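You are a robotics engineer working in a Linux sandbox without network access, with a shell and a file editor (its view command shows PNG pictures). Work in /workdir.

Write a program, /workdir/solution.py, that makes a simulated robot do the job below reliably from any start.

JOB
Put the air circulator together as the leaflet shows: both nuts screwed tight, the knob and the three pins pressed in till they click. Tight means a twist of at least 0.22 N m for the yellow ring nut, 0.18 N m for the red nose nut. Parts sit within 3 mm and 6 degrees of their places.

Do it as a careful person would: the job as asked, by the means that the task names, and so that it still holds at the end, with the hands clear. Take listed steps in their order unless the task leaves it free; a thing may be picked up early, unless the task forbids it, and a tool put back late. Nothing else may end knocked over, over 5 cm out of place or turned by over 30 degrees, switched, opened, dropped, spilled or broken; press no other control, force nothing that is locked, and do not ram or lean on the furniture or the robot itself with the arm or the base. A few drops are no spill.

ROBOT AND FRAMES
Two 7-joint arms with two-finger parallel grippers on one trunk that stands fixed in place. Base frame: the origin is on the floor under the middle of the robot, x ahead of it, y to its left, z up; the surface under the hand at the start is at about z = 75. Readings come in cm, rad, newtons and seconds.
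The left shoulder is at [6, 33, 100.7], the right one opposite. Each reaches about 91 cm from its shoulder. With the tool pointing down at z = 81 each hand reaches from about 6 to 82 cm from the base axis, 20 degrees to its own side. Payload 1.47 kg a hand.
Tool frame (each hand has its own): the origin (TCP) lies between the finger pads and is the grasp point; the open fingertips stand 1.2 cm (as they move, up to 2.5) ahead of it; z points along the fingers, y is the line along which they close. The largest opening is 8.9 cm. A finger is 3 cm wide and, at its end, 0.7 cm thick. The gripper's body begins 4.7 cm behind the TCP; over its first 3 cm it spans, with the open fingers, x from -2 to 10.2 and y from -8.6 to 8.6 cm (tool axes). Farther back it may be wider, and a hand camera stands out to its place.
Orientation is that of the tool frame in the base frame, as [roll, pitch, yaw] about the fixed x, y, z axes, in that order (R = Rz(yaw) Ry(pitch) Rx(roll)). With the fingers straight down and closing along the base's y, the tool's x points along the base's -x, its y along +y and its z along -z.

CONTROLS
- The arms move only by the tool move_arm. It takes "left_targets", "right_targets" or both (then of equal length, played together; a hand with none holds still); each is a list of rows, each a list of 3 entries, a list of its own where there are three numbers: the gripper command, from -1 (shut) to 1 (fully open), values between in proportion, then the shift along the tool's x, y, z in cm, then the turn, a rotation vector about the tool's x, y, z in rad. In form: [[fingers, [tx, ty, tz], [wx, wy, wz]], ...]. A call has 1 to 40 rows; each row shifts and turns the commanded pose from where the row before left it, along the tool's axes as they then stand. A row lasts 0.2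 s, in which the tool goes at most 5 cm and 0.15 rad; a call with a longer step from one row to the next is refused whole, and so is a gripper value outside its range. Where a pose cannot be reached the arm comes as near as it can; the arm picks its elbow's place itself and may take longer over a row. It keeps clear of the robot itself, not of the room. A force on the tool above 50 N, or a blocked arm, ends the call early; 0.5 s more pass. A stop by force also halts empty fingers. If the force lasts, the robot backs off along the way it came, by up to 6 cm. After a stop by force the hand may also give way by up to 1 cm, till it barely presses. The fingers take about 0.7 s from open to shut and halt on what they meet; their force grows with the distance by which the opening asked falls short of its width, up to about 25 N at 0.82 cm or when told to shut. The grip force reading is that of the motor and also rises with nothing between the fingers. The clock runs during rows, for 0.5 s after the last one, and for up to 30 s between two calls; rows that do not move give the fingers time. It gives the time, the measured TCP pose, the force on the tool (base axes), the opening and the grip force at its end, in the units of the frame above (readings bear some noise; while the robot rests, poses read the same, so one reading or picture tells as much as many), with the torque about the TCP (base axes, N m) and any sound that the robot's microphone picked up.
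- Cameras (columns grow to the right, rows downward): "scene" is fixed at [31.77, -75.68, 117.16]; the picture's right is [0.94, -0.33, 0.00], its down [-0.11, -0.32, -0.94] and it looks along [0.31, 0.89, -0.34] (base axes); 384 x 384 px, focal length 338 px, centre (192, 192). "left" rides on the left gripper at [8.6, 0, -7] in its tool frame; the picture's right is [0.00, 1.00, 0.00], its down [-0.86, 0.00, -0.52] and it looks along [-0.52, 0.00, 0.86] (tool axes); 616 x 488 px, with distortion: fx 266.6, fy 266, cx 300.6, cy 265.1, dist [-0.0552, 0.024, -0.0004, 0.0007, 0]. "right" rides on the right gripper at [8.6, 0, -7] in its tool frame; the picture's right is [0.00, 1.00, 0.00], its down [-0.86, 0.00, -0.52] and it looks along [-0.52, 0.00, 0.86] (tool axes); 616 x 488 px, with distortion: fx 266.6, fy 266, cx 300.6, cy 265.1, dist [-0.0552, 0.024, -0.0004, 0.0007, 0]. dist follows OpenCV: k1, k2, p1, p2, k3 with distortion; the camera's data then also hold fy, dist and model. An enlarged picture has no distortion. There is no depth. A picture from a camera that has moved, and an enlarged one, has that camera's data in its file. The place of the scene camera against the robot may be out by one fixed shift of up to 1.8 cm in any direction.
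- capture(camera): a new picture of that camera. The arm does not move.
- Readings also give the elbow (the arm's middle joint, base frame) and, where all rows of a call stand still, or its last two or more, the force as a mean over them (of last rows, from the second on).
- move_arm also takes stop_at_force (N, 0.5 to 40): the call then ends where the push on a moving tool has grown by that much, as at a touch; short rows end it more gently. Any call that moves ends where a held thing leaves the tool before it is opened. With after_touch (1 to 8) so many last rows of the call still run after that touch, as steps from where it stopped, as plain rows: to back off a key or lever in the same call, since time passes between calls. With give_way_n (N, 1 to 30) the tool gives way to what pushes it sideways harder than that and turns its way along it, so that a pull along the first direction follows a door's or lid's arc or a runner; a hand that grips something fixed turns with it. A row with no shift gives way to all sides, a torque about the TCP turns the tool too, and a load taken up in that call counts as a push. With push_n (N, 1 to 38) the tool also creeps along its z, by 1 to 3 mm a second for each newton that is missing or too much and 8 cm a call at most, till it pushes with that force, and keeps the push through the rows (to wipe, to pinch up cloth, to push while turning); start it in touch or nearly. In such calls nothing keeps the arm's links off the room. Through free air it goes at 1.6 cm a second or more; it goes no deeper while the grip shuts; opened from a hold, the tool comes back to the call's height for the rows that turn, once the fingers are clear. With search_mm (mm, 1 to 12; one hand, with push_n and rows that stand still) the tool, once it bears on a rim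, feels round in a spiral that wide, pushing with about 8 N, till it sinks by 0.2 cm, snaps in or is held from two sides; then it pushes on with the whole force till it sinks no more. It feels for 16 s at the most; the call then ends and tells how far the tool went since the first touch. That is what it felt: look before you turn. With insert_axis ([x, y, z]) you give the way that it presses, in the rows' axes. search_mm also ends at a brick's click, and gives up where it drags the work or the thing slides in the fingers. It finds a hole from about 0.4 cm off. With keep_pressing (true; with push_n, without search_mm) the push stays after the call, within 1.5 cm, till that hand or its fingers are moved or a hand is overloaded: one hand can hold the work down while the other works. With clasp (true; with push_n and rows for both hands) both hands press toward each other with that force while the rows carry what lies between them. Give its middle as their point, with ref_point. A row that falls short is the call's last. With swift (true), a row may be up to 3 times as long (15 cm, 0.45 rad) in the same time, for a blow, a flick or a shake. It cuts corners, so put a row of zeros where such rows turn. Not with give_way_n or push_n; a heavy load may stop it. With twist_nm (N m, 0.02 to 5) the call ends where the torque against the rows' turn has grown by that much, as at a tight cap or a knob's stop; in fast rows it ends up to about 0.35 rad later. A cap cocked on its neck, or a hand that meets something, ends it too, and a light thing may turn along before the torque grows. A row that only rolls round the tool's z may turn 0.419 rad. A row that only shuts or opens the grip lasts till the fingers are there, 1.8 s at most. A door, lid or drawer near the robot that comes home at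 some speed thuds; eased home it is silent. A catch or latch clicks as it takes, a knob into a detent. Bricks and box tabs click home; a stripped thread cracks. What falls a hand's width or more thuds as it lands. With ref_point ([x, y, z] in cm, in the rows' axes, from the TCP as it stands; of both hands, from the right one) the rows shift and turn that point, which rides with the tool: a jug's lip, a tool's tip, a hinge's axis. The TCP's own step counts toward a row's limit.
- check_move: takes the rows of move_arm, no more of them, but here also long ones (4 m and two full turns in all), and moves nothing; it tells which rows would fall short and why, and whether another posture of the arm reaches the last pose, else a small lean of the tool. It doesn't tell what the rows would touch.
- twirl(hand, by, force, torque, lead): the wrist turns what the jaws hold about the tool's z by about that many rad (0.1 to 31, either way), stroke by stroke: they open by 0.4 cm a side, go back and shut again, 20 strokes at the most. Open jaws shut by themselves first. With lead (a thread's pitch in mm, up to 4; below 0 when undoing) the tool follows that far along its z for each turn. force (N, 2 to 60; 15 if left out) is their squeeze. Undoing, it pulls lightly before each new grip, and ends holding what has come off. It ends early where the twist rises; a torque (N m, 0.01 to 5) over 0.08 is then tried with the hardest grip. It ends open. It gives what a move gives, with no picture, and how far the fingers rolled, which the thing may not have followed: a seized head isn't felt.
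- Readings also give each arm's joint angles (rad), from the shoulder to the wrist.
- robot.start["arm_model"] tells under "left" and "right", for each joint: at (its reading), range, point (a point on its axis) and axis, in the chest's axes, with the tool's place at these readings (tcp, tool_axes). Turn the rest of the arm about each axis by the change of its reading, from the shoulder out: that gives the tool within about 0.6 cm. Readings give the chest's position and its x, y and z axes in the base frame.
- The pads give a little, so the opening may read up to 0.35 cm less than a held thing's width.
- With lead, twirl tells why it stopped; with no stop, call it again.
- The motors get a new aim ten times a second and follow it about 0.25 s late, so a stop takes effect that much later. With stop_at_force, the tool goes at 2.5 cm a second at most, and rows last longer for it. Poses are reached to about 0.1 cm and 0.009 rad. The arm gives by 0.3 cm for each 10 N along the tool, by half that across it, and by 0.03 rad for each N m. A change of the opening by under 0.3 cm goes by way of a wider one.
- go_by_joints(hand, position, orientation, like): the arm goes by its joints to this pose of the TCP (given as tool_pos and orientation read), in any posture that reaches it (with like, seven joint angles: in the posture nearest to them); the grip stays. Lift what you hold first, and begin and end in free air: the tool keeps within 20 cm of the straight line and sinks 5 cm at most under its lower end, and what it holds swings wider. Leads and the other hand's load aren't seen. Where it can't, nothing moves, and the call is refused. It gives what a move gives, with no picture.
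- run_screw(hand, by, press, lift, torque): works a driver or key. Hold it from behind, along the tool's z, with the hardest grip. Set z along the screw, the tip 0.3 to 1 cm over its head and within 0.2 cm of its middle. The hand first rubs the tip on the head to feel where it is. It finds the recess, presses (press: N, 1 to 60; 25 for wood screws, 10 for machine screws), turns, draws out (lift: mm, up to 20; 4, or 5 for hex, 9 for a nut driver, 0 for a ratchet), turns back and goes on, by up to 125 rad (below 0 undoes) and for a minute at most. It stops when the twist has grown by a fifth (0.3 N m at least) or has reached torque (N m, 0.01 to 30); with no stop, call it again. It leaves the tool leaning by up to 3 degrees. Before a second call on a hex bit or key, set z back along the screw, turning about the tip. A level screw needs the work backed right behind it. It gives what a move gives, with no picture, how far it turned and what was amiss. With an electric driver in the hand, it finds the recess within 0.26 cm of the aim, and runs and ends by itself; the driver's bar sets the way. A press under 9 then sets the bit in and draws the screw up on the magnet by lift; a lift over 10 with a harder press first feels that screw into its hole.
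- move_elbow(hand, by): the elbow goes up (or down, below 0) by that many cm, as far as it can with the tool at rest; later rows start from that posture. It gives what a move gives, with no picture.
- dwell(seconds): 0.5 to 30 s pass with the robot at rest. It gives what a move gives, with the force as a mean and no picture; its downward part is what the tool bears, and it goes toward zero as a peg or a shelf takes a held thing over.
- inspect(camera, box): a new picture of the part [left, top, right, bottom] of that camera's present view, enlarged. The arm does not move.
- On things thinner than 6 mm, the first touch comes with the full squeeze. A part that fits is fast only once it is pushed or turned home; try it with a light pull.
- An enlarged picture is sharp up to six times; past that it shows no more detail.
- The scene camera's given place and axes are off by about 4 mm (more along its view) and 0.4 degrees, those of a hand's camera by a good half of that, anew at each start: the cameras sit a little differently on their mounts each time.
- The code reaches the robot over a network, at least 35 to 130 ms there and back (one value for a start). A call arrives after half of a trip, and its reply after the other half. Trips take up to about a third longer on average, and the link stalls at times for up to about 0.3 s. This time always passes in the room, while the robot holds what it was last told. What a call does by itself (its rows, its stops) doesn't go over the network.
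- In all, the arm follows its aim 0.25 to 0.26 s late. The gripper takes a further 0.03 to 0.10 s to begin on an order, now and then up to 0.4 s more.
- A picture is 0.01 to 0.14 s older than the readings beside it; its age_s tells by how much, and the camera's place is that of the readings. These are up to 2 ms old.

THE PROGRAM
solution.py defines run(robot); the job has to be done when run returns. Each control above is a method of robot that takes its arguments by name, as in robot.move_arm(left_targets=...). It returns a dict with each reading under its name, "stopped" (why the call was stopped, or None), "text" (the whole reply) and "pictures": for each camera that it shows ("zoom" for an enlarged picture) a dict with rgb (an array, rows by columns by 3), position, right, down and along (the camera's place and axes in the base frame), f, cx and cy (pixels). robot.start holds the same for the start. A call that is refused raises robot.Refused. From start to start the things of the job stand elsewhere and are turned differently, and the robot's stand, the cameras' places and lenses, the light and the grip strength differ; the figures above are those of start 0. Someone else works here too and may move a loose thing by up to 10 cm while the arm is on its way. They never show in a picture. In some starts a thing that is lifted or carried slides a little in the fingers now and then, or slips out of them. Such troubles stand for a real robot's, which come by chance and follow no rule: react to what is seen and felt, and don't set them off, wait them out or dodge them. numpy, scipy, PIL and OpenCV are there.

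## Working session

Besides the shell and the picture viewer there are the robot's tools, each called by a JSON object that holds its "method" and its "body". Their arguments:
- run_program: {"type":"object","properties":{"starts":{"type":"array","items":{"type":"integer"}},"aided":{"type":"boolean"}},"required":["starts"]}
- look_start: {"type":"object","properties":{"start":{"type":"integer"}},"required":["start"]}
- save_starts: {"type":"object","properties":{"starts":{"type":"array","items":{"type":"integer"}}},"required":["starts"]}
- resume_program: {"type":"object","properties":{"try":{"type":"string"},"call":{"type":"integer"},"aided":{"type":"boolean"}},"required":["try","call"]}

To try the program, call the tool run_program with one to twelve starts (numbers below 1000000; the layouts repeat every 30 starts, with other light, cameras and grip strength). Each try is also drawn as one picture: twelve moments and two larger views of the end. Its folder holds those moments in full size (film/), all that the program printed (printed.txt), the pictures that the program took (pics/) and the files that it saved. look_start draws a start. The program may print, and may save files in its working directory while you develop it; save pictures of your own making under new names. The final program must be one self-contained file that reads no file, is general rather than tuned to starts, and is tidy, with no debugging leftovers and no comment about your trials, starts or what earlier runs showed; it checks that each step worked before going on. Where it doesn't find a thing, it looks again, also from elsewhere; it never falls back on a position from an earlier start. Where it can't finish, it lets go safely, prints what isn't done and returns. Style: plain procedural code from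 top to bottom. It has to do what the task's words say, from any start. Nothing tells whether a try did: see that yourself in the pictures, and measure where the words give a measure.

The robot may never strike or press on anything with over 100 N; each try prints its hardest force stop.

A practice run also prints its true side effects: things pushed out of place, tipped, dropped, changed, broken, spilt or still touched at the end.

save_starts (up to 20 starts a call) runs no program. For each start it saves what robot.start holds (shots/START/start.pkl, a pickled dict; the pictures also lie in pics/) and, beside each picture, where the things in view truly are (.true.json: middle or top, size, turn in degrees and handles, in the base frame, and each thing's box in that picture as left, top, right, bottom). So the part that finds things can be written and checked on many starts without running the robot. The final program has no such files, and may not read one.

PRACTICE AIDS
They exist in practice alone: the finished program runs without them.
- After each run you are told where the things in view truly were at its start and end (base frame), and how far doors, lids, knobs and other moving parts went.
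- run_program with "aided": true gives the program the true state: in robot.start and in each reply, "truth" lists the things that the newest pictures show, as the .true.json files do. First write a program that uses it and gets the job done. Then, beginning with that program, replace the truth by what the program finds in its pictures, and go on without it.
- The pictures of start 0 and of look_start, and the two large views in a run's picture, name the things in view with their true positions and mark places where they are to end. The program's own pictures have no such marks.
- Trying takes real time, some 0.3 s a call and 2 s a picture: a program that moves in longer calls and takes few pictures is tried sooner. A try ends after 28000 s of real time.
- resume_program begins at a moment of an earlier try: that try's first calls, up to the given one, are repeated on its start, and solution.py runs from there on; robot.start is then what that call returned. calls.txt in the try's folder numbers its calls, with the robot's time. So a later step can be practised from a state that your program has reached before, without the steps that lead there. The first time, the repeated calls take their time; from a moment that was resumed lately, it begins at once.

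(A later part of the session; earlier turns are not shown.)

```bash
cd /workdir; sed -n 480,930p dev/main.py
```

```text
    view.update(eye=carry(error, view['eye']), axes=view['axes'] @ error[1].T)


def make_view(hand, picture):
    """A picture without distortion, with its camera and a mask of what the hand hides."""
    lens = np.array([[picture['f'], 0, picture['cx'] - 0.5],
                     [0, picture.get('fy', picture['f']), picture['cy'] - 0.5], [0, 0, 1]])
    rgb = cv2.undistort(picture['rgb'], lens, np.array(picture['dist'])) if 'dist' in picture else picture['rgb']
    pose = tool(hand)
    view = dict(hand=hand, tool=pose, rgb=rgb, tones=tones(rgb), lens=lens, hidden=np.zeros(rgb.shape[:2], np.uint8),
                eye=np.array(picture['position']),
                axes=Rotation.from_matrix([picture['right'], picture['down'], picture['along']]).as_matrix())
    remount(view)
    width = reading(hand, 'grip_width')
    half, end = width / 2, fingertip(width)
    far = 1.5 if world['fingers'][hand] == -1 else -1.6
    finger = np.array([(x, y, z) for x, y in ((1.6, half), (far, half), (1.6, half + 1.4), (-1.6, half + 1.4))
                       for z in (end + 0.1, end - 4)] + [knuckle(width) + [1, 0.5, 0.5]])
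    body = [(x, y, -4.7) for x in (-2, 3.6) for y in (-7, 7)]
    for points in (finger, finger * [1, -1, 1], body):
        cover(view['hidden'], view, carry(pose, points))
    return view


def wide_view(hand):
    return make_view(hand, call('capture', camera=hand)['pictures'][hand])


def close_view(hand, point, radius):
    """An enlarged picture of the ball of this radius around the point."""
    camera = world['cameras'][hand]
    local = carry(inverse(tool(hand)), point)
    half = radius * camera['lens'][0, 0] / ((local - camera['eye']) @ camera['axes'][2]) * np.array([1.26, 1])
    size = np.array(camera['size'])
    half = np.clip(half, size / 12, size / 2)
    middle = np.clip(project(camera, local), half, size - half)
    box = np.round(np.r_[middle - half, middle + half]).astype(int).tolist()
    return make_view(hand, call('inspect', camera=hand, box=box)['pictures']['zoom'])


def look_from_two_sides(point, distance, *balls):
    """For each ball (middle, radius), enlarged pictures from two directions that meet at the point."""
    hand = nearest_hand(point)
    camera = world['cameras'][hand]
    sight = unit(camera['axes'][2] - 0.15 * camera['axes'][1])
    azimuth, lean = np.mgrid[-1.25:1.3:0.25, 0:1.1:0.15].reshape(2, -1)
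    R = leaning(bearing(hand, point) + azimuth, lean)
    p = point - R @ (camera['eye'] + distance * sight)
    ray = [(*camera['eye'] + (distance - short) * sight, 0) for short in (10, 14)]
    sights = R @ sight
    cost = awkwardness(hand, (p, R), np.vstack([gripper(8.9) + [0, 0, 0, 1], ray]))
    cost += 4 * np.maximum(np.arccos(-sights[:, 2]) - 0.4, 0)
    pairs = np.add.outer(cost, cost) + 6 * abs(np.arccos(np.clip(sights @ sights.T, -1, 1)) - 0.65)
    pairs += 0.3 * world['chance'].random(pairs.shape)
    views = [[] for _ in balls]
    if np.isfinite(pairs.min()):
        make_way(hand)
        set_fingers(hand, 8.9)
        for k in np.unravel_index(pairs.argmin(), pairs.shape):
            if travel(hand, (p[k], R[k])):
                for found, ball in zip(views, balls):
                    found.append(close_view(hand, *ball))
    return views


# ---------------------------------------------------------------- fitting a model to the edges in pictures

def silhouette(points, view, count):
    pixels = project(view, points)
    hull = cv2.convexHull(pixels.astype(np.float32), returnPoints=False)[:, 0]
    hull = np.r_[hull, hull[0]]
    way = np.r_[0, np.cumsum(norm(np.diff(pixels[hull], axis=0), axis=1))]
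    before, at, after = (np.stack([np.interp((np.arange(count) / count + ahead) % 1 * way[-1], way, points[hull, k])
                                   for k in range(3)], 1) for ahead in (-0.01, 0, 0.01))
    return np.c_[at, unit(after - before)]


def outline(model, pose, view):
    """The model's edges that this view should show."""
    edges = [np.zeros((0, 6))]
    above = (view['eye'] - pose[0]) @ pose[1][:, 2]
    for lines in model['lines'] if above > model['middle'] + 1 else model.get('under', []) if above < -1 else []:
        edges.append(np.c_[carry(pose, lines[:, :3]), lines[:, 3:] @ pose[1].T])
    behind = np.zeros_like(view['hidden'])
    for points, count in model.get('solids', []):
        rim = silhouette(carry(pose, points), view, count)
        edges.append(rim[sample(behind, project(view, rim[None, :, :3]))[0] == 0])
        cover(behind, view, rim[:, :3])
    edges = np.vstack(edges)
    pixels = project(view, edges[:, :3])
    inside = (pixels > 3).all(1) & (pixels < np.array(behind.shape[::-1]) - 4).all(1)
    return edges[inside][view['hidden'][tuple(pixels[inside].astype(int).T[::-1])] == 0]


def scan_edges(view, edges, pivot, reach):
    """Scans across each edge. Gives how a change of pose moves the edge, and the strength and place of what is met."""
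    if len(edges) == 0:
        return np.zeros((0, 8)), np.zeros((0, len(SCAN))), np.zeros((0, len(SCAN)))
    points = edges[:, :3]
    pixels = project(view, points)
    tangent = unit(project(view, points + 0.01 * edges[:, 3:]) - pixels)
    normal = tangent[:, ::-1] * [1, -1]
    length = max(5, reach * view['lens'][0, 0] / np.median((points - view['eye']) @ view['axes'][2]))
    moves = list(np.eye(3)) + [np.cross(axis, points - pivot) for axis in np.eye(3)] + list(view['axes'][:2])
    slopes = np.stack([((project(view, points + move / 1000) - pixels) * normal).sum(1) for move in moves], 1)
    blur = max(0.7, length / 25)
    image = cv2.GaussianBlur(view['tones'], (0, 0), blur)
    at = pixels[:, None] + length * SCAN[:, None] * normal[:, None]
    a, b, c, d = (sample(image, at + max(1.2, blur) * (i * normal + j * tangent)[:, None])
                  for j in (-1.5, 1.5) for i in (-1, 1))
    across, along = norm(b + d - a - c, axis=2) / 2, norm(c + d - a - b, axis=2) / 3
    before, after = np.roll(across, 1, 1), np.roll(across, -1, 1)
    peak = (across > before) & (across >= after) & (abs(SCAN) < 1)
    sharp = np.maximum(across - 1.5 * along, 0)
    place = SCAN + 0.025 * (after - before) / np.maximum(2 * across - before - after, 1e-6) * peak
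    return slopes * 1000 / length, peak * sharp ** 2 / (sharp ** 2 + 0.035 ** 2), place


def best_step(slopes, strength, gone):
    """Searches at random for the change of pose that lays the most edges on lines in the pictures."""
    chance = np.random.default_rng(0)
    ridges = (strength[:, None] * np.exp(-(np.subtract.outer(SCAN, SCAN) / 0.11) ** 2)).max(2)
    step, width = 0 * gone, np.minimum(1, 0.35 / (np.sqrt((slopes ** 2).mean(0)) + 1e-6))
    for _ in range(4):
        tries = step + width * chance.normal(size=(1200, len(step)))
        hits = ridges[np.arange(len(slopes)), np.clip(np.round(20 * (tries @ slopes.T + 1)).astype(int), 0, 40)]
        best = tries[np.argsort(0.5 * ((gone + tries) ** 2).sum(1) - 60 * hits.mean(1))[:15]]
        step, width = best[:4].mean(0), 0.7 * best.std(0) + 0.2 * width
    return step


def fit(name, pose, views, spread, reach):
    """Refines a pose, coarse to fine, and gives it with the share of edges that were found.

    spread tells how far the pose may be off along and about its own axes, reach how far an edge may be off.
    Where there are several views, they also tell how far the camera's aim is off.
    """
    model = MODELS[name]
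    p, R = pose
    basis = block_diag(R, R, np.eye(2)) * np.r_[spread, [AIM_ERROR * (len(views) > 1)] * 2]
    gone = np.zeros(8)
    for reach in [r for r in reach / 1.8 ** np.arange(8) if r > 0.1] + [0.1, 0.1]:
        pivot = p + model['middle'] * R[:, 2]
        aimed = [dict(view, eye=view['eye'] - basis[6:] @ gone @ view['axes'][:2]) for view in views]
        scans = [scan_edges(view, outline(model, (p, R), view), pivot, reach) for view in aimed]
        if sum(len(scan[0]) for scan in scans) < 12:
            return pose, 0.
        slopes, strength, place = (np.vstack(column) for column in zip(*scans))
        slopes = slopes @ basis
        step = best_step(slopes, strength, gone) if reach > 0.1 else 0 * gone
        for soft in (0.2, 0.15, 0.15):
            votes = strength * np.exp(-((place - (slopes @ step)[:, None]) / soft) ** 2 / 2)
            weighted = slopes.T * votes.max(1) * 40 / len(slopes) / soft ** 2
            step = np.linalg.solve(weighted @ slopes + np.eye(8),
                                   weighted @ place[np.arange(len(slopes)), votes.argmax(1)] - gone)
        gone += step
        R = turn(basis[3:6] @ step) @ R
        p = pivot + basis[:3] @ step - model['middle'] * R[:, 2]
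    return (p, R), float((strength * np.exp(-(place / 0.35) ** 2)).max(1).mean())


def best_fit(name, middles, rotations, views, spread, reach):
    starts = [(middle - MODELS[name]['middle'] * R[:, 2], R) for middle in middles for R in rotations]
    return max((fit(name, start, views, spread, reach) for start in starts), key=lambda result: result[1])


def camera_of(view):
    """The camera of the view in the frame of the tool."""
    return dict(eye=carry(inverse(view['tool']), view['eye']), axes=view['axes'] @ view['tool'][1], lens=view['lens'],
                size=view['hidden'].shape[::-1])


def calibrate(hand, views):
    """Finds where the camera really sits from the open fingers, which are the same in all the views."""
    fingers = dict(camera_of(views[0]), tones=tones(np.percentile([view['rgb'] for view in views], 75, axis=0)),
                   hidden=np.zeros_like(views[0]['hidden']))
    shifts = np.mgrid[-0.3:0.4:0.3, -0.3:0.4:0.3, -0.7:0.8:0.7].reshape(3, -1).T @ TO_CAMERA.T
    (shift, R), score = best_fit('fingers', shifts, [TO_CAMERA], [fingers], [0.25, 0.25, 0.4, 0, 0, 0.008], 0.6)
    if score > 0.5:
        world['mount error'][hand] = inverse((shift, R @ TO_CAMERA.T))
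    for view in views:
        remount(view)
    world['cameras'][hand] = camera_of(views[0])
    seen = np.vstack([view['tones'][:290:4, ::4].reshape(-1, 3) for view in views])
    greenish = seen[(seen[:, 0] < -0.14) & (seen[:, 1] < 0.05) & (seen[:, 2] > 1.55)]
    world['green'][hand] = np.median(greenish if len(greenish) else seen, 0)


# ---------------------------------------------------------------- charting the table by colour

def paint(view):
    """For each colour, the mask of the pixels that are nearest to one of its shades."""
    if 'paint' not in view:
        seen = cv2.GaussianBlur(view['tones'], (0, 0), 0.7) - world['green'][view['hand']]
        nearest = np.argmin([np.min([((seen - np.float32(shade)) ** 2).sum(-1) for shade in shades], 0)
                             for shades in COLOURS.values()], 0)
        view['paint'] = {colour: nearest == k for k, colour in enumerate(COLOURS)}
    return view['paint']


def flatten(view, images, height):
    """The images of a view as they fall on a level plane over the board, with zeros where it shows nothing."""
    pixels = project(view, np.insert(GRID, 2, world['level'] + height, axis=2)).astype(np.float32)
    return np.array([cv2.remap(np.float32(image * (1 - view['hidden'])), pixels, None, cv2.INTER_NEAREST)
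                     for image in images])


def chart(views, height):
    """For each colour, the share of the views that show it at each cell of a level plane over the board."""
    counts = sum(flatten(view, paint(view).values(), height) for view in views)
    return dict(zip(COLOURS, counts / np.maximum(counts.sum(0), 1)))


def disc(outer, inner=-1):
    cells = int(outer / CELL) + 1
    r = CELL * np.hypot(*np.mgrid[-cells:cells + 1, -cells:cells + 1])
    return ((r <= outer) & (r > inner)).astype(np.uint8)


def around(layer, outer, inner=-1):
    return cv2.filter2D(layer, -1, disc(outer, inner) / disc(outer, inner).sum())


def opened(mask, radius):
    return cv2.morphologyEx(mask.astype(np.uint8), cv2.MORPH_OPEN, disc(radius))


def closed(mask, radius):
    return cv2.morphologyEx(mask.astype(np.uint8), cv2.MORPH_CLOSE, disc(radius))


def distance_from(mask):
    return CELL * cv2.distanceTransform((mask == 0).astype(np.uint8), cv2.DIST_L2, cv2.DIST_MASK_PRECISE)


def boxed(mask, count):
    """The rectangles around that many of the largest patches of the mask."""
    patches, _ = cv2.findContours(mask, cv2.RETR_EXTERNAL, cv2.CHAIN_APPROX_SIMPLE)
    filled = np.zeros_like(mask)
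    for patch in sorted(patches, key=cv2.contourArea)[-count:]:
        cv2.fillConvexPoly(filled, np.round(cv2.boxPoints(cv2.minAreaRect(patch))).astype(np.int32), 1)
    return filled


def peaks(score, apart, count):
    """Up to that many points on the board where the score is highest, with their scores."""
    score, found = score.copy(), []
    while len(found) < count and score.max() > 0.15:
        near = norm(GRID - GRID[np.unravel_index(score.argmax(), score.shape)], axis=2) < apart
        weights = np.maximum(score - 0.8 * score.max(), 0) * near
        found.append((np.r_[np.tensordot(weights, GRID, 2) / weights.sum(), world['level']], score.max()))
        score[near] = 0
    return found


def chart_room(views):
    """Finds the board, the pin rack on it and the tall things beside it; tells whether there is a board."""
    colours = chart(views, 0)
    mat = boxed(opened(colours['green'] > 0.3, 0.8), 1)
    if not mat.any():
        return False
    off_mat = distance_from(mat)
    table = GRID[..., 0] > GRID[mat > 0][:, 0].min() - 1.5
    tall = distance_from(closed(opened((colours['pale'] > 0.6) & (off_mat > 2) & table, 1.6), 8))
    colours = chart(views, 1.2)
    wooden = (colours['rack'] + colours['wood'] + colours['floor'] > 0.55) & (distance_from(1 - mat) > 0.5)
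    rack = boxed(opened(closed(opened(wooden, 0.3), 0.6), 1), 3)
    world['mat'] = mat
    world['zone'] = (off_mat < 16) & table & (tall > 2.5)
    world['areas'] = [(0 * off_mat, -BOARD_THICKNESS), (np.maximum(off_mat - 1.3, 0), 0),
                      (np.maximum(distance_from(rack) - 0.35, 0), 1.3), (np.maximum(tall - 0.7, 0), 22)]
    return True


def chart_base(views):
    """A rough pose of the base from its black foot and the tongue that carries the knob, or None."""
    black = chart(views, 0.7)['black']
    for point, _ in peaks((around(black, 9.5, 4) - around(black, 12, 10.5)) * world['zone'], 15, 1):
        yaws = np.radians(np.arange(-180, 180, 3))
        tongue = around(chart(views, 1.8)['black'], 2.6)[cell(point + yawed(yaws) @ STEM)]
        return point, yawed(yaws[np.argmax(tongue + 0.15 * np.cos(yaws))])
    return None


def chart_parts(views):
    """Notes where the parts that are still to be fitted seem to lie, and gives all such places, likeliest first."""
    for view in views:
        for x, y, _, outer, top in fan_tubes(world['base']):
            cover(view['hidden'], view, lathe((outer + 0.3, top - 1.5), (outer + 0.3, top + 0.3)) + [x, y, 0])
    low, mid, high = (chart(views, height) for height in (0.7, 1.6, 4.8))
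    scores = {
        'impeller': 1.5 * around(mid['blue'], 7),
        'rear guard': (around(high['pale'], 9.1, 8.4) + around(low['pale'], 3, 1.5)) / 2 - around(high['pale'], 12, 10),
        'front guard': (around(low['black'], 9.1, 8.2) - around(low['black'], 11, 9.6)
                        + around(high['pale'] + high['black'] / 2, 2) - around(high['pale'], 4.5, 3)) / 2,
        'ring nut': around(low['yellow'], 2.3, 1.4) - around(low['yellow'], 4.5, 3.2),
        'nose nut': around(mid['red'], 1.3) - around(mid['red'], 3.5, 2.6),
        'knob': np.max([around(at['pale'] + at['black'] / 2, 1.3) - 2.5 * around(at['pale'] + at['black'], 3.3, 2.4)
                        for at in (low, mid)], 0),
        'pin': around(mid['orange'], 0.75) - around(mid['orange'] + mid['red'] + mid['yellow'], 2.2, 1.6),
    }
    free = world['zone'] & (norm(GRID - world['base'][0][:2], axis=2) > 7)
    world['loose'], places = [], {}
    for name, score in scores.items():
        wanted = [step[0] for step in world['to do']].count(name)
        if wanted:
            doubt = sum(norm(GRID - p[:2], axis=2) < PARTS[other]['size'] + 1 for other, p in world['loose'])
            places[name] = peaks(score * free / (1 + 2 * doubt), 2 * PARTS[name]['size'] + 0.3, wanted + 2)
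            world['loose'] += [(name, point) for point, _ in places[name][:wanted]]
    return places


def locate(name, views, heights):
    """The points at these heights where all the views show a spot like this small part, likeliest first."""
    size, colour = PARTS[name]['size'] / CELL, SMALL[name][0]
    images = [paint(view)[colour] if colour else 4 * (view['tones'][..., 2] - world['green'][view['hand']][2])
              for view in views]
    spots, points = [], []
    for height in heights if views else []:
        layers = [flatten(view, [image], height)[0] for view, image in zip(views, images)]
        score = np.min([gaussian_filter(flat, 0.55 * size) - gaussian_filter(flat, 1.3 * size) for flat in layers], 0)
        spots += [(point + height * UP, value) for point, value in peaks(1.5 * score, 3, 6)]
    for point, _ in sorted(spots, key=lambda spot: -spot[1]):
        if all(norm((point - other)[:2]) > 2 for other in points):
            points.append(point)
    return points


def survey(stations):
    """Wide pictures of each hand from its resting place and from these stations."""
    park(*SIDES)
    views = []
    for hand in SIDES:
        for place in stations:
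            glide(hand, [station(hand, *place)])
            views.append(wide_view(hand))
        if stations:
            glide(hand, [station(hand, *REST)])
        views.append(wide_view(hand))
    return views


# ---------------------------------------------------------------- finding the fan and the parts

def fitted(name):
    return next((compose(world['base'], pose) for other, pose in world['fitted'] if other == name), None)


def view_fan(bare, *balls):
    """Pictures of the whole fan, and of each of the balls."""
    point, radius = ((-3.5, 0, 7), 14) if bare else ((0, 0, 13), 12.5)
    point = carry(world['base'], point)
    return look_from_two_sides(point, 2 * radius - 2, (point, radius), *balls)


def track_fan(views):
    """Measures where the fan now stands, by its base or its uppermost guard; tells whether it was found."""
    base = world['base']
    guard = next((name for name in GUARDS[::-1] if fitted(name)), None)
    if guard:
        pose, score = fit(guard, fitted(guard), views, [0.5, 0.5, 0.05, 0.003, 0.003, 0.05], 1.2)
        p, R = compose(pose, compose(inverse(fitted(guard)), base))
    else:
        (p, R), score = best_fit('base', [carry(base, 4 * UP)], base[1] @ yawed([-0.08, 0, 0.08]), views,
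                                 [0.6, 0.6, 0.3, 0, 0, 0.06], 1.4)
    if score < 0.42:
        return False
    if not world['fitted'] and abs(p[2] - world['level']) > 0.4:
        world['level'] = p[2]
    world['base'] = np.r_[p[:2], world['level']], yawed(heading(R))
    return True


def look_at_fan(*balls):
    """Finds the fan where it was, or else anew; gives pictures of it and of the balls, or None."""
    for attempt in range(3):
        if attempt == 2:
            world['base'] = chart_base(survey(SECOND_SURVEY)) or world['base']
        views = view_fan(not fitted('rear guard'), *balls)
        if track_fan(views[0]):
            return views
    return None


def levelled(name, pose):
    """Sets a pose squarely on the board or the table, standing or lying, where it is that close.

    A round part is also spun about its axis so that its y is level.
    """
    part = PARTS[name]
    band = np.mean(part['band'])
    middle, R = carry(pose, band * UP), pose[1]
    azimuth = heading(R) if name in GUARDS else np.arctan2(R[1, 2], R[0, 2])
    for lean, height in ((0, band), (np.pi / 2, part['width'] / 2), (np.pi, part['height'] - band)):
        for level in (world['level'], world['level'] - BOARD_THICKNESS):
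            if -0.35 < middle[2] - height - level < 0.55 and abs(tilt(R) - lean) < 0.11:
                R = yawed(azimuth) @ turn([0, lean, 0])
                return np.r_[middle[:2], level + height] - band * R[:, 2], R
    return pose if name in GUARDS else (pose[0], yawed(azimuth) @ turn([0, tilt(R), 0]))


def right_way_round(name, pose, views):
    """The pose, turned end for end if the marks of the part's foot (a bore or a tip) show at the other end."""
    turned = carry(pose, sum(PARTS[name]['band']) * UP), pose[1] @ FLIP
    own, other = (fit(name + ' foot', end, views, [0.15, 0.15, 0.15, 0.03, 0.03, 0], 0.4)[1] for end in (pose, turned))
    return fit(name, turned, views, [0.2, 0.2, 0.2, 0.05, 0.05, 0], 0.5)[0] if other > max(own, 0.45) else pose


def fit_guard(name, middle, views):
    """Fits the round body of a guard, then spins it till its ears are found too; gives the pose and the worse score."""
    pose, _ = best_fit(name, [middle], yawed(SPINS[:8]), views, [0.6, 0.6, 0.4, 0.04, 0.04, 0.02], 1.4)
    pose, ears = best_fit(name + ' ears', [carry(pose, MODELS[name]['middle'] * UP)], pose[1] @ yawed(SPINS / 3), views,
                          [0.05, 0.05, 0.05, 0, 0, 0.04], 0.7)
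    R = min(pose[1] @ yawed(SPINS[::8]), key=lambda third: abs(heading(world['base'][1].T @ third)))
    pose, score = fit(name, (pose[0], R), views, [0.3, 0.3, 0.3, 0.03, 0.03, 0.02], 0.5)
    return pose, min(score, ears)


def fit_round_part(name, middle, views):
    """Fits a part as standing upright and, where that doesn't suit the pictures, in any other way it may lie."""
    spread = [0.6, 0.6, 0.6, 0.15, 0.15, 0]
    pose, score = best_fit(name, [middle], [UPRIGHT], views, spread, 1.4)
    if score < 0.55 or tilt(pose[1]) > 0.1:
        rotations, middles = [UPRIGHT, *yawed(SPINS[::4]) @ turn([0, 0.4, 0])], [middle]
        if name in SMALL:
            rotations += [*yawed(SPINS[::2]) @ turn([0, np.pi / 2, 0])]
            spots = locate(name, views, middle[2] - world['level'] + np.arange(-2.5, 2, 0.4))
            middles += sorted(spots, key=lambda spot: norm(spot - middle))[:1]
        pose, score = best_fit(name, middles, rotations, views, spread, 1.4)
    return right_way_round(name, pose, views) if name in SMALL else pose, score


def measure_part(name, middle):
    """The pose of the part whose middle is about here, or None."""
    size = PARTS[name]['size']
    views, = look_from_two_sides(middle, 19 + 0.9 * size, (middle, max(size, 1.5) + 2))
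    pose, score = (fit_guard if name in GUARDS else fit_round_part)(name, middle, views)
    return levelled(name, pose) if score > 0.45 else None


def places_on_board(name, near, attempt, stations):
    """Where to look for the middle of a part. Of several pins, one on the side of the given point comes first."""
    places = chart_parts(survey(stations))[name]
    likely = [point for point, score in places[:len(world['to do'])] if score > 0.55 * places[0][1]]
    likely = sorted(likely, key=lambda point: span(nearest_hand(near), point)) if name == 'pin' else likely[:1]
    likely = likely[attempt // 4:] + likely[:attempt // 4] + [point for point, _ in places[len(likely):]][:1]
    middles, world['put down'] = world['put down'], []
    return middles + [point + MODELS[name]['middle'] * UP for point in likely]


def places_on_fan(name):
```

```bash
cd /workdir; sed -n 930,1377p dev/main.py
```

```text
def places_on_fan(name):
    """Where to look for the middle of a small part that has fallen on the fan or close beside it."""
    if name not in SMALL:
        return []
    taken = [carry(world['base'], pose[0]) for other, pose in world['fitted'] if other == name]
    points = locate(name, view_fan(True)[0], np.arange(0.7, 17 if world['fitted'] else 5, 0.6))
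    return [point for point in points if norm((point - world['base'][0])[:2]) < 17
            and all(norm(point - 2 * UP - other) > 1.5 for other in taken)][:3]


def places_to_look(name, near, attempt):
    """Yields the places seen from where the hands rest, and only if those don't do, the ones seen from more sides."""
    for stations in ([], SURVEY + SECOND_SURVEY):
        yield from places_on_board(name, near, attempt, stations)
        yield from places_on_fan(name)


def find_part(name, near, attempt):
    """The pose of a loose part of this kind, or None."""
    for middle in places_to_look(name, near, attempt):
        pose = measure_part(name, middle)
        if pose:
            world['loose'] = [(other, p) for other, p in world['loose']
                              if other != name or name == 'pin' and norm((p - middle)[:2]) > 1.5]
            return pose
    return None


def seat_of(name, ear):
    """The pose in which the part is let go; a nut is then screwed further down."""
    height = PARTS[name]['seat']
    rear, front = fitted('rear guard'), fitted('front guard')
    if name == 'pin':
        lower = carry(rear, EARS[ear])
        upper = min(carry(front, EARS), key=lambda hole: norm(hole - lower))
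        between = upper if fitted('pin') else (upper + lower) / 2
        return np.r_[between[:2], upper[2] + height], UPRIGHT
    if name == 'front guard':
        return rear[0] + height * UP, yawed(heading(rear[1]))
    return carry(world['base'], height * UP + STEM * (name == 'knob')), world['base'][1]


def free_spot(name):
    """A clear place on the board, if possible within easy reach of both hands."""
    points = np.insert(GRID, 2, 0, axis=2)
    room = np.min([distance for distance, top in obstacles(points) if top > world['level'] + 0.1], 0)
    room = np.minimum(room, distance_from(1 - world['mat']) + 0.3 * PARTS[name]['size'] + 2) - PARTS[name]['size']
    far = np.maximum(span('left', points), span('right', points))
    score = np.minimum(room, 8) - 5 * np.maximum(3 - room, 0) - 0.25 * np.maximum(far - 60, 0)
    return np.r_[GRID[np.unravel_index(score.argmax(), score.shape)], world['level']], UPRIGHT


# ---------------------------------------------------------------- choosing a grip

def grip_at(corner, lean, width):
    """The tool pose that has the lowest corner of the fingertips at this point."""
    R = leaning(0, lean)
    return np.array(corner, float) - R @ [np.copysign(1.5, -lean - 1e-9), 0, fingertip(width)], R


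def spun(grips, costs):
    """The grips and their costs at each spin about the axis of the part."""
    return compose((ZERO, yawed(SPINS)[:, None]), grips), np.tile(costs, (len(SPINS), 1))


def fitting_grips(name):
    """Tool poses in the frame of the part that suit its seat, with a cost for each."""
    part = PARTS[name]
    grips, costs = [], []
    for lean in np.radians([0, 15, 22, 30, 38, 46, 55, -15, -25, -35, -45]):
        sin, cos = abs(np.sin(lean)), np.cos(lean)
        for floor in part['floors']:
            for inset in (0.35, 0.6, 1, 1.5, 1.8, 2.4):
                low = max(floor + inset * sin / cos, part['band'][0])
                high = min(part['band'][1], floor + (3 - inset * cos) / (sin + 1e-9))
                rise = (low + high) / 2 - floor
                across, deep = inset * cos + rise * sin, rise * cos - inset * sin
                if high - low > 0.6:
                    for rim in {-part.get('rim', 0), part.get('rim', 0)}:
                        grips.append(grip_at((np.copysign(inset, -lean - 1e-9), rim, floor), lean, part['width']))
                        costs.append(0.7 / (high - low) + 0.3 / min(across, 3 - across, deep)
                                     + 0.15 * abs(across - 1.5) + 0.4 * (lean < 0))
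    grips, costs = spun([np.array(column) for column in zip(*grips)], costs)
    if 'rim' in part:
        between_ears = np.cos(3 * np.arctan2(grips[0][..., 1], grips[0][..., 0])) < -0.95
        costs[~between_ears] = np.inf
    return grips, costs


def carrying_grips(name, skew):
    """Tool poses from all round a small part, good enough to carry it and turn it over, with a cost for each.

    With a skew, the fingers meet the part at that angle and turn it square as they shut.
    """
    part = PARTS[name]
    lean, across, deep = np.reshape(np.meshgrid(range(5, 360, 10), np.linspace(-1, 1, 5), [0.3, 0.55, 0.8]), (3, -1))
    R = leaning(0, np.radians(lean)) @ yawed(skew)
    p = carry((np.mean(part['band']) * UP, R), np.c_[across, 0 * deep, deep - fingertip(part['width'])])
    return spun((p, R), 0.6 / deep + 0.6 / (1.5 - abs(across)))


def grip_cost(hand, poses, balls, lift):
    lean = np.arccos(np.clip(-poses[1][..., 2, 2], -1, 1))
    return awkwardness(hand, poses, balls, lift) + 0.6 * lean + 12 * np.maximum(lean - 0.7, 0) ** 2


def plan_move(name, pose, goals, grips, costs):
    """The hand, the grip and the goal that best take the part from its pose to one of the goals, or None.

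    A goal may be spun about its axis, that of a guard by thirds. Grips already tried at this place make way for others.
    """
    part = PARTS[name]
    turns = np.arange(0, len(SPINS), len(SPINS) // 3 if name in GUARDS else 1)
    starts = compose(pose, grips)
    for place, side in world['tried']:
        if norm(place - pose[0]) < 2:
            costs = costs + 1.5 * (starts[1][..., 1] @ side) ** 10 + 0.3 * world['chance'].random(costs.shape)
    best, plan = np.inf, None
    for hand in SIDES:
        take = costs + grip_cost(hand, starts, gripper(part['width'] + 1.8, 1.8), 4)
        for goal in goals if np.isfinite(take.min()) else []:
            put = grip_cost(hand, compose(goal, grips), gripper(part['width'] + 0.9), part['hover'])
            put = np.array([np.roll(put, -k, 0) for k in turns])
            total = take + put.min(0) + 4 * tilt(goal[1])
            k = np.unravel_index(total.argmin(), total.shape)
            if total[k] < best:
                turned = goal[0], goal[1] @ yawed(SPINS[turns[put.argmin(0)[k]]])
                best, plan = total[k], (hand, (grips[0][k], grips[1][k]), turned)
    if plan:
        world['tried'].append((pose[0], compose(pose, plan[1])[1][:, 1]))
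    return plan


# ---------------------------------------------------------------- handling a part

def load_of(name, held):
    size = PARTS[name]['size']
    return [(*carry(held, size * UP), size)]


def measure_in_hand(hand, name, held):
    """The pose of the part in the tool frame, in case it slid, or None if it isn't seen there."""
    pose = compose(tool(hand), held)
    size = PARTS[name]['size']
    view = close_view(hand, carry(pose, MODELS[name]['middle'] * UP), 3 if name == 'impeller' else size + 1.4)
    side = pose[1].T @ tool(hand)[1][:, 1]
    square = yawed(np.arctan2(-side[0], side[1]) * (name not in GUARDS))
    spread = [0.25, 0.25, 0.25, 0.06, 0.06, 0.03] if name in GUARDS else [0.2, 0.03, 0.2, 0.015, 0.05, 0]
    for wide in (1, 3):
        (p, R), score = fit(name, (pose[0], pose[1] @ square), [view], wide * np.array(spread), 0.6 * wide)
        if score > 0.4:
            R, sight = R @ square.T, unit(p - view['eye'])
            if name not in GUARDS and norm(p - pose[0]) < 0.4 and norm(rotvec(R @ pose[1].T)) < 0.07:
                # It hasn't slid, so the grip tells its distance and tilt better than one picture does.
                p, R = p - 0.7 * sight * ((p - pose[0]) @ sight), turn(rotvec(R @ pose[1].T) / 2) @ pose[1]
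            return compose(inverse(tool(hand)), (p, R))
    return None


def sight_collar(hand, held):
    """The pose of the rear guard in the tool frame, measured against the collar of the shaft that its hub surrounds."""
    view = close_view(hand, carry(world['base'], MODELS['collar']['middle'] * UP), 4.5)
    (seen, _), collar_score = fit('collar', world['base'], [view], [0.2, 0.2, 0, 0, 0, 0], 0.5)
    view['eye'] = view['eye'] + world['base'][0] - seen
    pose = compose(tool(hand), held)
    (p, _), score = fit('rear guard', pose, [view], [0.2, 0.2, 0.12, 0.01, 0.01, 0], 0.5)
    return compose(inverse(tool(hand)), (p, pose[1])) if min(score, collar_score) > 0.35 else held


def pick_up(hand, name, pose, grip):
    """Takes the part and lifts it a little; gives its pose in the tool frame, or None with the hand empty and clear."""
    part = PARTS[name]
    p, R = compose(pose, grip)
    away = 3.5 * unit(UP - R[2, 1] * R[:, 1])
    make_way(hand)
    set_fingers(hand, part['width'] + 1.8)
    if not travel(hand, (p + away, R)):
        return None
    view = close_view(hand, carry(pose, MODELS[name]['middle'] * UP), 3 if name == 'impeller' else part['size'] + 1.4)
    seen, score = fit(name, pose, [view], [*0.15 - 0.13 * pose[1][2] ** 2, 0.003, 0.003, 0.005 * (name in GUARDS)], 0.5)
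    if score < 0.35:
        return None
    pose = np.r_[seen[0][:2], pose[0][2]], pose[1]
    goal = compose(pose, grip)
    if settle(hand, (goal[0] + away, R), within=0.15):
        settle(hand, goal, within=0.1)
    if norm(tool(hand)[0] - goal[0]) < 0.4:
        work_fingers(hand, 0)
        if holds(hand, part['width']):
            held = inverse(grip)[0] + [1, 0, 1] * (carry(inverse(tool(hand)), pose[0]) - inverse(grip)[0]), grip[1].T
            if feel(hand, 1.5 * UP, 9) and holds(hand, part['width']):
                return held
    let_go(hand, part['width'] + 1.8, away)
    return None


def let_go(hand, width, away):
    work_fingers(hand, width)
    feel(hand, away, 12)


def press(hand, force, search):
    down = (-tool(hand)[1].T @ UP).tolist()
    options = dict(search_mm=search) if search else {}
    play(hand, [(ZERO, ZERO)] * 5, push_n=force, insert_axis=down, **options)


def bring_over(hand, name, held, seat, hover):
    """Carries the part to that height over the seat and measures it there; gives its pose in the hand, or None."""
    if not travel(hand, compose(raised(seat, hover), inverse(held)), load_of(name, held)):
        return None
    return measure_in_hand(hand, name, held) if holds(hand, PARTS[name]['width']) else None


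def height_over(hand, held, seat):
    return carry(tool(hand), held[0])[2] - seat[0][2]


def insert(hand, name, held, seat):
    """Fits the held part to its seat by touch. Tells whether it went home; if not, it is lifted clear again."""
    part = PARTS[name]
    for attempt in range(3):
        held = bring_over(hand, name, held, seat, part['hover'])
        if not held:
            return False
        heard = world['clicks']
        entry = seat[0] + np.r_[world['chance'].normal(size=2) * 0.06 * attempt, part['entry'] + 0.35], seat[1]
        free = settle(hand, compose(entry, inverse(held)), held[0])
        if free and name == 'rear guard':
            held = sight_collar(hand, held)
            free = settle(hand, compose(entry, inverse(held)), held[0])
        touched = not (free and feel(hand, -(height_over(hand, held, seat) + 0.7) * UP, 3))
        for search in part['searches'] if touched else ():
            left, clicked = height_over(hand, held, seat), world['clicks'] > heard
            if left < part['entry'] + 0.3 and (left > 0.25 or 'snaps' in part and not clicked):
                press(hand, part['push'], 0 if clicked else search)
        left, caught = height_over(hand, held, seat), world['clicks'] > heard or 'snaps' not in part
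        if touched and caught and holds(hand, part['width']) and left < part['slack']:
            return True
        feel(hand, (part['hover'] - left) * UP, 12)
    return False


def set_down(hand, name, held, spot):
    """Leaves the held part on the board in this pose, turned as suits the arm; if it lies, best top to the robot."""
    part = PARTS[name]
    turned = yawed(SPINS) @ spot[1]
    poses = compose((spot[0] + 0.5 * UP, turned), inverse(held))
    cost = grip_cost(hand, poses, gripper(part['width'] + 0.9), 2.5) + turned[:, 0, 2]
    spot = spot[0], turned[cost.argmin()] if np.isfinite(cost.min()) else compose(tool(hand), held)[1]
    if holds(hand, part['width']):
        held = bring_over(hand, name, held, spot, 3) or held
    if holds(hand, part['width']):
        settle(hand, compose(raised(spot, 0.6), inverse(held)), held[0], within=0.2)
        feel(hand, -(height_over(hand, held, spot) + 1.5) * UP, 2)
        world['put down'] = [carry(compose(tool(hand), held), MODELS[name]['middle'] * UP)]
    let_go(hand, part['width'] + 1.8, 4 * UP)


def move_aside(name, pose):
    """Puts a part on a clear spot, where either hand can take it, as nearly upright as one grip allows."""
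    part = PARTS[name]
    goals = [free_spot(name)]
    for lean in SMALL[name][1] if name in SMALL else ():
        height = part['size'] * np.sin(lean) + max(-part['height'] * np.cos(lean), 0) + 0.4
        goals += [(goals[0][0] + height * UP, yawed(azimuth) @ turn([0, lean, 0])) for azimuth in SPINS[::4]]
    choices = [carrying_grips(name, skew) for skew in (0, 0.3, -0.3, 0.6, -0.6)] if name in SMALL else []
    for grips in choices or [fitting_grips(name)]:
        plan = plan_move(name, pose, goals, *grips)
        if plan:
            hand, grip, goal = plan
            held = pick_up(hand, name, pose, grip)
            if held:
                set_down(hand, name, held, goal)
            return


def tighten(name, seat):
    """Screws the nut down if it is seen to sit on its thread; tells whether it reached its twist."""
    part = PARTS[name]
    hand = nearest_hand(seat[0])
    grip = (part['floors'][0] + 0.1 + fingertip(part['width'])) * UP
    R = leaning(bearing(hand, seat[0]), 0)
    make_way(hand)
    set_fingers(hand, part['width'] + 1.8)
    if not travel(hand, (seat[0] + grip + 3 * UP, R)):
        return False
    view = close_view(hand, seat[0] + UP, part['size'] + 1.4)
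    (p, upright), score = fit(name, seat, [view], [0.08, 0.08, 0.3, 0.05, 0.05, 0], 0.9)
    if score < 0.35 or tilt(upright) > 0.12 or p[2] > seat[0][2] + 0.4:
        return False
    p, tight = np.r_[(p + seat[0])[:2] / 2, min(p[2], seat[0][2])] + grip, False
    if settle(hand, (p, R)):
        for _ in range(6):
            why = call('twirl', hand=hand, by=31, force=15, lead=1.25, torque=part['twist'])['stopped'] or ''
            set_fingers(hand, float(reading(hand, 'grip_width')))
            (_, _, z), R = tool(hand)
            tight = 'torque asked for' in why
            if tight or 'nothing' in why or z < seat[0][2] + grip[2] - part['thread'] - 0.4:
                break
            settle(hand, (np.r_[p[:2], z], leaning(heading(R), 0)), within=0.08)
    let_go(hand, part['width'] + 2.2, 2.5 * UP)
    return tight


def draw_fan_nearer():
    """Pulls the base by its tongue as far as a hand needs to stand upright over the shaft."""
    base = world['base']
    hand = nearest_hand(base[0])
    shifts = np.outer(np.arange(0, 4.3, 0.1), -base[1][:, 0])
    shift = shifts[np.argmin(abs(span(hand, base[0] + shifts) - UPRIGHT_REACH + 0.3))]
    if span(hand, base[0]) < UPRIGHT_REACH + 0.3:
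        return True
    for name, point in list(world['loose']):
        if any(np.hypot(x - point[0], y - point[1]) < outer + PARTS[name]['size'] + 0.7 and name in SMALL
               for x, y, _, outer, _ in fan_tubes((base[0] + shift, base[1]))):
            pose = measure_part(name, point + MODELS[name]['middle'] * UP)
            if pose:
                world['loose'] = [thing for thing in world['loose'] if thing[1] is not point]
                move_aside(name, pose)
                chart_parts(survey([]))
    leans = np.radians([0, 15, 25, 35])
    grips = [compose(base, compose((STEM, yawed(spin)), grip_at((-1.5 * np.cos(lean) ** 4, 0, 0.4), lean, 6.4)))
             for spin in (0, np.pi) for lean in leans]
    p, R = (np.array(column) for column in zip(*grips))
    cost = awkwardness(hand, (p, R), gripper(8.9), 4) + np.tile(leans, 2)
    goal = grips[cost.argmin()]
    make_way(hand)
    set_fingers(hand, 8.9)
    if np.isfinite(cost.min()) and travel(hand, raised(goal, 3.5)):
        if settle(hand, goal, within=0.15):
            work_fingers(hand, 0)
            if holds(hand, 6.45):
                glide(hand, [(goal[0] + shift + 0.5 * unit(shift), goal[1])], step=0.4)
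                moved = tool(hand)[0] - goal[0]
                world['base'] = base[0] + moved * [1, 1, 0], base[1]
        let_go(hand, 8.9, 4 * UP)
    return look_at_fan() is not None


# ---------------------------------------------------------------- the job

def inspect_seat(name, ear, firm):
    """Gives the pose of the part on its seat, or None if it isn't there, and whether it sits. If so, it is noted."""
    part = PARTS[name]
    ball = seat_of(name, ear)[0] + MODELS[name]['middle'] * UP, min(part['size'], 2.3) + 2
    views = view_fan(False) if name in GUARDS else look_at_fan(ball)
    if not views:
        return None, False
    seat = raised(seat_of(name, ear), -part.get('thread', 0))
    if name in GUARDS:
        (p, R), score = fit_guard(name, ball[0], views[-1])
    else:
        (p, R), score = fit(name, seat, views[-1], [0.15, 0.15, 0.5, 0.08, 0.08, 0], 1.2)
    if score < (0.35 if firm else 0.52):
        if name in GUARDS:
            look_at_fan()
        return None, False
    sits = (firm and -0.5 < p[2] - seat[0][2] < (0.5 if 'snaps' in part else 0.33) and norm((p - seat[0])[:2]) < 0.5
            and tilt(R) < (0.025 if name in GUARDS else 0.12)
            and abs(heading(seat[1].T @ R)) < (0.025 if name == 'front guard' else 0.06))
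    if sits:
        if name == 'rear guard':
            world['base'] = np.r_[p[:2], world['level']], world['base'][1]
        world['fitted'].append((name, compose(inverse(world['base']), (np.r_[p[:2], seat[0][2]], yawed(heading(R))))))
    return (p, R), sits


def take_to_seat(name, ear, pose):
    """Takes the part from this pose to its seat; tells whether it went home, or None if it was never on its way."""
    part = PARTS[name]
    plan = (name == 'pin' or tilt(pose[1]) < 0.6) and plan_move(name, pose, [seat_of(name, ear)], *fitting_grips(name))
    if not plan:
        move_aside(name, pose)
        return None
    hand, grip, seat = plan
    held = pick_up(hand, name, pose, grip)
    if not held:
        return None
    home = insert(hand, name, held, seat)
    if home:
        let_go(hand, part['width'] + 0.9, part['hover'] * UP)
    else:
        set_down(hand, name, held, free_spot(name))
    return home


def fit_part(name, ear):
    """One step of the leaflet; tells whether the part is seen to sit."""
    nut = 'twist' in PARTS[name]
    pose, home, threaded = None, False, False
    world['tried'], world['put down'], world['clicks'] = [], [], 0
    for attempt in range(ATTEMPTS):
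        seat = seat_of(name, ear)
        if not threaded:
            pose = pose or find_part(name, seat[0], attempt)
            outcome = pose and take_to_seat(name, ear, pose)
            if outcome is None and pose and not home:
                pose = None
                continue
            home = home if outcome is None else outcome
        world['loose'].append((name, seat[0]))
        firm = (home or threaded) and tighten(name, seat) if nut else home or world['clicks'] > 0
        pose, sits = inspect_seat(name, ear, firm)
        world['loose'] = [thing for thing in world['loose'] if thing[1] is not seat[0]]
        if sits:
            return True
        threaded = nut and pose is not None and tilt(pose[1]) < 0.12 and pose[0][2] < seat[0][2] + 0.3
    return False


def get_bearings():
    """Rests both arms, calibrates their cameras and finds the board and the base; tells whether that worked."""
    for hand in SIDES:
        take_rest_posture(hand)
    views = survey(SURVEY)
    for hand in SIDES:
        calibrate(hand, [view for view in views if view['hand'] == hand])
    for again in (False, True):
        views += survey(SECOND_SURVEY) if again else []
        base = chart_room(views) and chart_base(views)
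        if base:
            world['base'] = base
            chart_parts(views)
            return look_at_fan() is not None
    return False


def run(robot):
    start = robot.start
    world.clear()
    world.update({
        'robot': robot, 'readings': start, 'chance': np.random.default_rng(0),
        'shoulders': {hand: np.add(start['chest position'], start['arm_model'][hand]['point'][0]) for hand in SIDES},
        'fingers': dict.fromkeys(SIDES, 1.), 'mount error': dict.fromkeys(SIDES, (ZERO, UPRIGHT)), 'cameras': {},
        'green': {}, 'level': 75 + BOARD_THICKNESS, 'clicks': 0, 'tried': [], 'put down': [], 'loose': [], 'fitted': [],
        'to do': list(STEPS)})
    ready = get_bearings()
    while ready and world['to do'] and fit_part(*world['to do'][0]):
        name, _ = world['to do'].pop(0)
        if name == 'knob':
            ready = draw_fan_nearer()
    if 'base' in world:
        park(*SIDES)
    if world['to do']:
        print('Not fitted:', ', '.join(name for name, _ in world['to do']))
    else:
        print('The air circulator is assembled.')
```

```bash
cd /workdir; cat dev/build.sh; cat dev/dbg.py; cat dev/hook_drop.py; cat dev/fits.py; ls runs | tail -30
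```

```text
#!/bin/bash
# build.sh [stop_after] [resume pickle] [extra hook file]
cd /workdir
{ cat dev/main.py dev/dbg.py; echo "STOP_AFTER = ${1:-99}"; echo "RESUME = '${2}'"; [ -n "$3" ] && cat $3; } > solution.py
python3 -c "import ast;ast.parse(open('solution.py').read())"


# ======== development hooks ========
import os, pickle, time, sys
np.set_printoptions(precision=2, suppress=True, linewidth=200)
_D = dict(n=0, calls=0, truth={}, best=0)
_KEY = {'speed knob':'knob','nose':'nose nut','ring nut':'ring nut','push pin':'pin','impeller':'impeller','rear':'rear guard','black front':'front guard','circulator base':'base'}
def _log(*a, loud=False):
    t = ' '.join(str(x) for x in a)
    with open('log.txt', 'a') as f: f.write('%4d %6.1f ' % (_D['calls'], world['readings']['t']) + t + '\n')
    if loud: print(t)
def _true(t):
    k = [v for n, v in _KEY.items() if n in t['name']]
    if not k or 'foot_top_z' not in t: return None
    k = k[0]; a = np.radians(t['yaw'] + 90); off = {'rear guard':1.1,'front guard':1.1,'impeller':.45,'base':-2.4}.get(k, 0)
    return k, np.array([t['centre'][0]-off*np.cos(a), t['centre'][1]-off*np.sin(a), t['foot_top_z'][0]]), t['yaw']+90, t['tilt']
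def _why(t):
    t = t.split('; the commanded pose')[0].replace('the force on the tool changed by as much as was asked', 'TOUCH').replace('stopped in row ', 'STOP').replace(' (left hand)', '').replace(' (right hand)', '')
    return t[:200]
_call = call
def call(control, **k):
    r = _call(control, **k); _D['calls'] += 1
    if 'text' not in r: _log('REFUSED', control, r['stopped'], loud=True)
    if r.get('truth'): _D['truth'] = [x for x in map(_true, r['truth']) if x]
    if 'left_tool_pos' in r and control not in ('capture', 'inspect'):
        h = k.get('hand') or ('left' if 'left_targets' in k else 'right')
        extra = [l[:200].replace(' hand out of reach, approached as far as the arm can', ' SHORT').replace('tool went since the first touch', 'went') for l in r['text'].split('\n') if not l.startswith(('left_','right_','chest','t:','left joints','right joints','stopped','stops so far'))]
        opts = {a: b for a, b in k.items() if a in ('stop_at_force','push_n','search_mm','torque')}
        _log('    ', control[:5], h[0], len(k.get(h+'_targets', [])), ' '.join('%s=%s' % (a[:4], b) for a, b in opts.items()), np.array(r[h+'_tool_pos']), 'F', np.array(r[h+'_ft_force']), 'w', r[h+'_grip_width'], 'J' + ','.join('%.1f' % j for j in r[h+'_joint angles']), _why(r['stopped'] or ''), *extra)
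    return r
def _pack(v):
    return dict({k: v[k] for k in ('eye','axes','lens','tool','hand') if k in v}, png=cv2.imencode('.png', v['rgb'])[1], hidden=cv2.imencode('.png', v['hidden'])[1])
def _record(kind, name, start, views, spread, reach, res):
    if name == 'fingers': _log('fingers', res[0][0], round(res[1], 2)); return
    if 'foot' in name and res[1] < .3: return
    (p, R), sc = res; _D['n'] += 1; who = sys._getframe(2).f_code.co_name
    tr = [t for t in _D['truth'] if t[0] == ('base' if name == 'collar' else name)]
    tr = min(tr, key=lambda t: norm(t[1]-p)) if tr else None
    mid = p + PARTS[name]['height']/2*R[:,2]*[1,1,0] if name in PARTS else p
    _log('  fit#%d' % _D['n'], who, name, 'score %.2f' % sc, p, 'moved', p-start[0], 'tilt %.1f' % np.degrees(tilt(R)), 'yaw %.1f' % np.degrees(heading(R)),
         ('| err %s yaw %.0f tilt %.0f' % (mid-tr[1], tr[2], tr[3])) if tr else '')
    os.makedirs('fits', exist_ok=True)
    pickle.dump(dict(who=who, name=name, start=start, views=[_pack(v) for v in views], spread=spread, reach=reach, result=res, truth=tr), open('fits/%03d.pkl' % _D['n'], 'wb'))
_fit, _best = fit, best_fit
def fit(name, pose, views, spread, reach):
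    res = _fit(name, pose, views, spread, reach)
    if not _D['best']: _record('fit', name, pose, views, spread, reach, res)
    return res
def best_fit(name, middles, rotations, views, spread, reach):
    _D['best'] = 1; res = _best(name, middles, rotations, views, spread, reach); _D['best'] = 0
    _record('best', name, (middles[0] - MODELS[name]['middle']*UP, UPRIGHT), views, spread, reach, res); return res
def _short(x):
    if isinstance(x, tuple) and len(x) == 2 and isinstance(x[0], np.ndarray): return str(x[0])
    if isinstance(x, tuple): return '(' + ', '.join(_short(y) for y in x) + ')'
    if isinstance(x, (list, dict)): return '..'
    return str(x)
def _trace(fn, loud=False):
    f = globals()[fn]
    def g(*a):
        _log('>', fn, *[_short(x) for x in a]); r = f(*a); _log('<', fn, _short(r)); return r
    globals()[fn] = g
for _f in ('pick_up','insert','set_down','move_aside','tighten','draw_fan_nearer','inspect_seat','find_part','look_at_fan'): _trace(_f)
_chart = chart_parts
def chart_parts(views):
    r = _chart(views); _log('  chart', ' '.join(k[:3] + ':' + ','.join('%.0f/%.0f=%.2f' % (p[0], p[1], s) for p, s in v) for k, v in r.items())); return r
_plan = plan_move
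def plan_move(name, pose, goals, grips, costs):
    r = _plan(name, pose, goals, grips, costs); _D['plans'] = _D.get('plans', 0) + 1
    if r:
        h, g, s = r; a, b = compose(pose, g), compose(s, g); lean = np.arctan2(g[1][2,0], -g[1][2,2])
        _D['plan'] = '%s%+.0f' % (h[0].upper(), np.degrees(lean))
        _log('  plan', name, _D['plan'], 'grip', g[0], 'roll %.1f>%.1f stretch %.0f>%.0f' % (swing_and_roll(h,a)[1], swing_and_roll(h,b)[1], stretch(h,a), stretch(h,b)), 'lean %.0f>%.0f goal tilt %.0f' % (np.degrees(tilt(-a[1])), np.degrees(tilt(-b[1])), np.degrees(tilt(s[1]))) if len(goals) > 1 or tilt(pose[1]) > .1 else '')
    else: _log('  plan', name, 'NONE')
    return r
_fit_part = fit_part
def fit_part(name, ear):
    if len(STEPS) - len(world['to do']) >= STOP_AFTER: return False
    pickle.dump({k: v for k, v in world.items() if k not in ('robot','readings')}, open('world_%d.pkl' % _D['calls'], 'wb'))
    _D['plans'] = 0; _log('=====', name, ear); r = _fit_part(name, ear)
    _log('=====', name[:5], 'ok' if r else 'FAILED', _D.get('plan'), 'x%d' % _D['plans'] if _D['plans'] != 1 else '', loud=not r or _D['plans'] != 1); return r
_bearings = get_bearings
def get_bearings():
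    if not RESUME: return _bearings()
    world.update(pickle.load(open(RESUME, 'rb'))); _D['calls'] = int(RESUME.split('_')[-1][:-4]); return True

_DROP = {60: ('rear guard', 3), 61: ('rear guard', 10), 62: ('ring nut', 3), 63: ('ring nut', 7), 64: ('impeller', 2.5), 65: ('impeller', 7),
         66: ('nose nut', 3), 67: ('nose nut', 6.5), 68: ('front guard', 3), 69: ('front guard', 8), 70: ('pin', 4), 71: ('pin', 1.5)}[int(os.getcwd().split('start')[-1])]
ATTEMPTS = 6
STOP_AFTER = [n for n, _ in STEPS].index(_DROP[0]) + (2 if _DROP[0] == 'pin' else 1)
_bring = bring_over
def bring_over(hand, name, held, seat, hover):
    if name != _DROP[0] or _D.get('dropped') or hover != PARTS[name]['hover'] or (name == 'pin' and not fitted('pin')):
        return _bring(hand, name, held, seat, hover)
    _D['dropped'] = 1
    goal = compose(raised(seat, hover), inverse(held))
    poses = route(hand, goal, np.vstack([gripper(reading(hand, 'grip_width')), *load_of(name, held)]))
    keep = [q for q in poses if norm((carry(q, held[0]) - seat[0])[:2]) > _DROP[1] + 1]
    last = poses[len(keep)]; way = (carry(last, held[0]) - seat[0]) * [1, 1, 0]
    glide(hand, keep + [(last[0] - way + _DROP[1] * unit((carry(keep[-1], held[0]) - seat[0]) * [1, 1, 0]), last[1])])
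    _log('HOOK DROP', name, carry(tool(hand), held[0]), seat[0])
    work_fingers(hand, PARTS[name]['width'] + 1.8); call('dwell', seconds=1)
    return None
import sys; sys.path.insert(0,'/workdir/dev')
from offline import *
import glob
def unpack(v):
    rgb=cv2.imdecode(v['png'],1); return dict(v,rgb=rgb,tones=m.tones(rgb),hidden=cv2.imdecode(v['hidden'],0))
def get(path):
    f=pickle.load(open(path,'rb')); f['views']=[unpack(v) for v in f['views']]; f['path']=path; return f
def fitfile(run,n): return get('/workdir/runs/%s/fits/%03d.pkl'%(run,int(n)))
def allfits(pattern,name=None,who=None):
    for p in sorted(glob.glob('/workdir/runs/%s/fits/*.pkl'%pattern)):
        f=pickle.load(open(p,'rb'))
        if (name is None or f['name']==name) and (who is None or f['who']==who): yield get(p)
def crop(v,name,pose,im,margin=1.25,size=488):
    u=m.project(v,m.outline(m.MODELS[name],pose,dict(v,hidden=v['hidden']*0))[:,:3])
    if len(u)==0: return im
    c=(u.max(0)+u.min(0))/2; r=max((u.max(0)-u.min(0)).max()/2*margin,30)
    s=size/2/r; return cv2.warpAffine(im,np.array([[s,0,size/2-s*c[0]],[0,s,size/2-s*c[1]]]),(size,size),flags=cv2.INTER_CUBIC)
if __name__=='__main__':
    ims=[]; a=sys.argv[1:]; zoom=a[0]=='-z'; a=a[zoom:]
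    for x in a:
        if not x.isdigit(): run=x; continue
        f=fitfile(run,x)
        for v in f['views']:
            im=draw(v,f['name'],f['result'][0]); ims.append(crop(v,f['name'],f['result'][0],im,2) if zoom else im)
    n=len(ims); cols=2 if n<=4 else 3 if n<=9 else 4
    show(ims,'/tmp/a.png',cols,min(1,1300/cols/ims[0].shape[1]))
027_start31
027_start32
027_start33
027_start34
027_start36
028_start14
029_start10
029_start14
029_start35
029_start37
029_start38
029_start39
029_start41
029_start42
029_start43
029_start44
029_start45
029_start46
030_start60
030_start61
030_start62
030_start63
030_start64
030_start65
030_start66
030_start67
030_start68
030_start69
030_start70
030_start71
```

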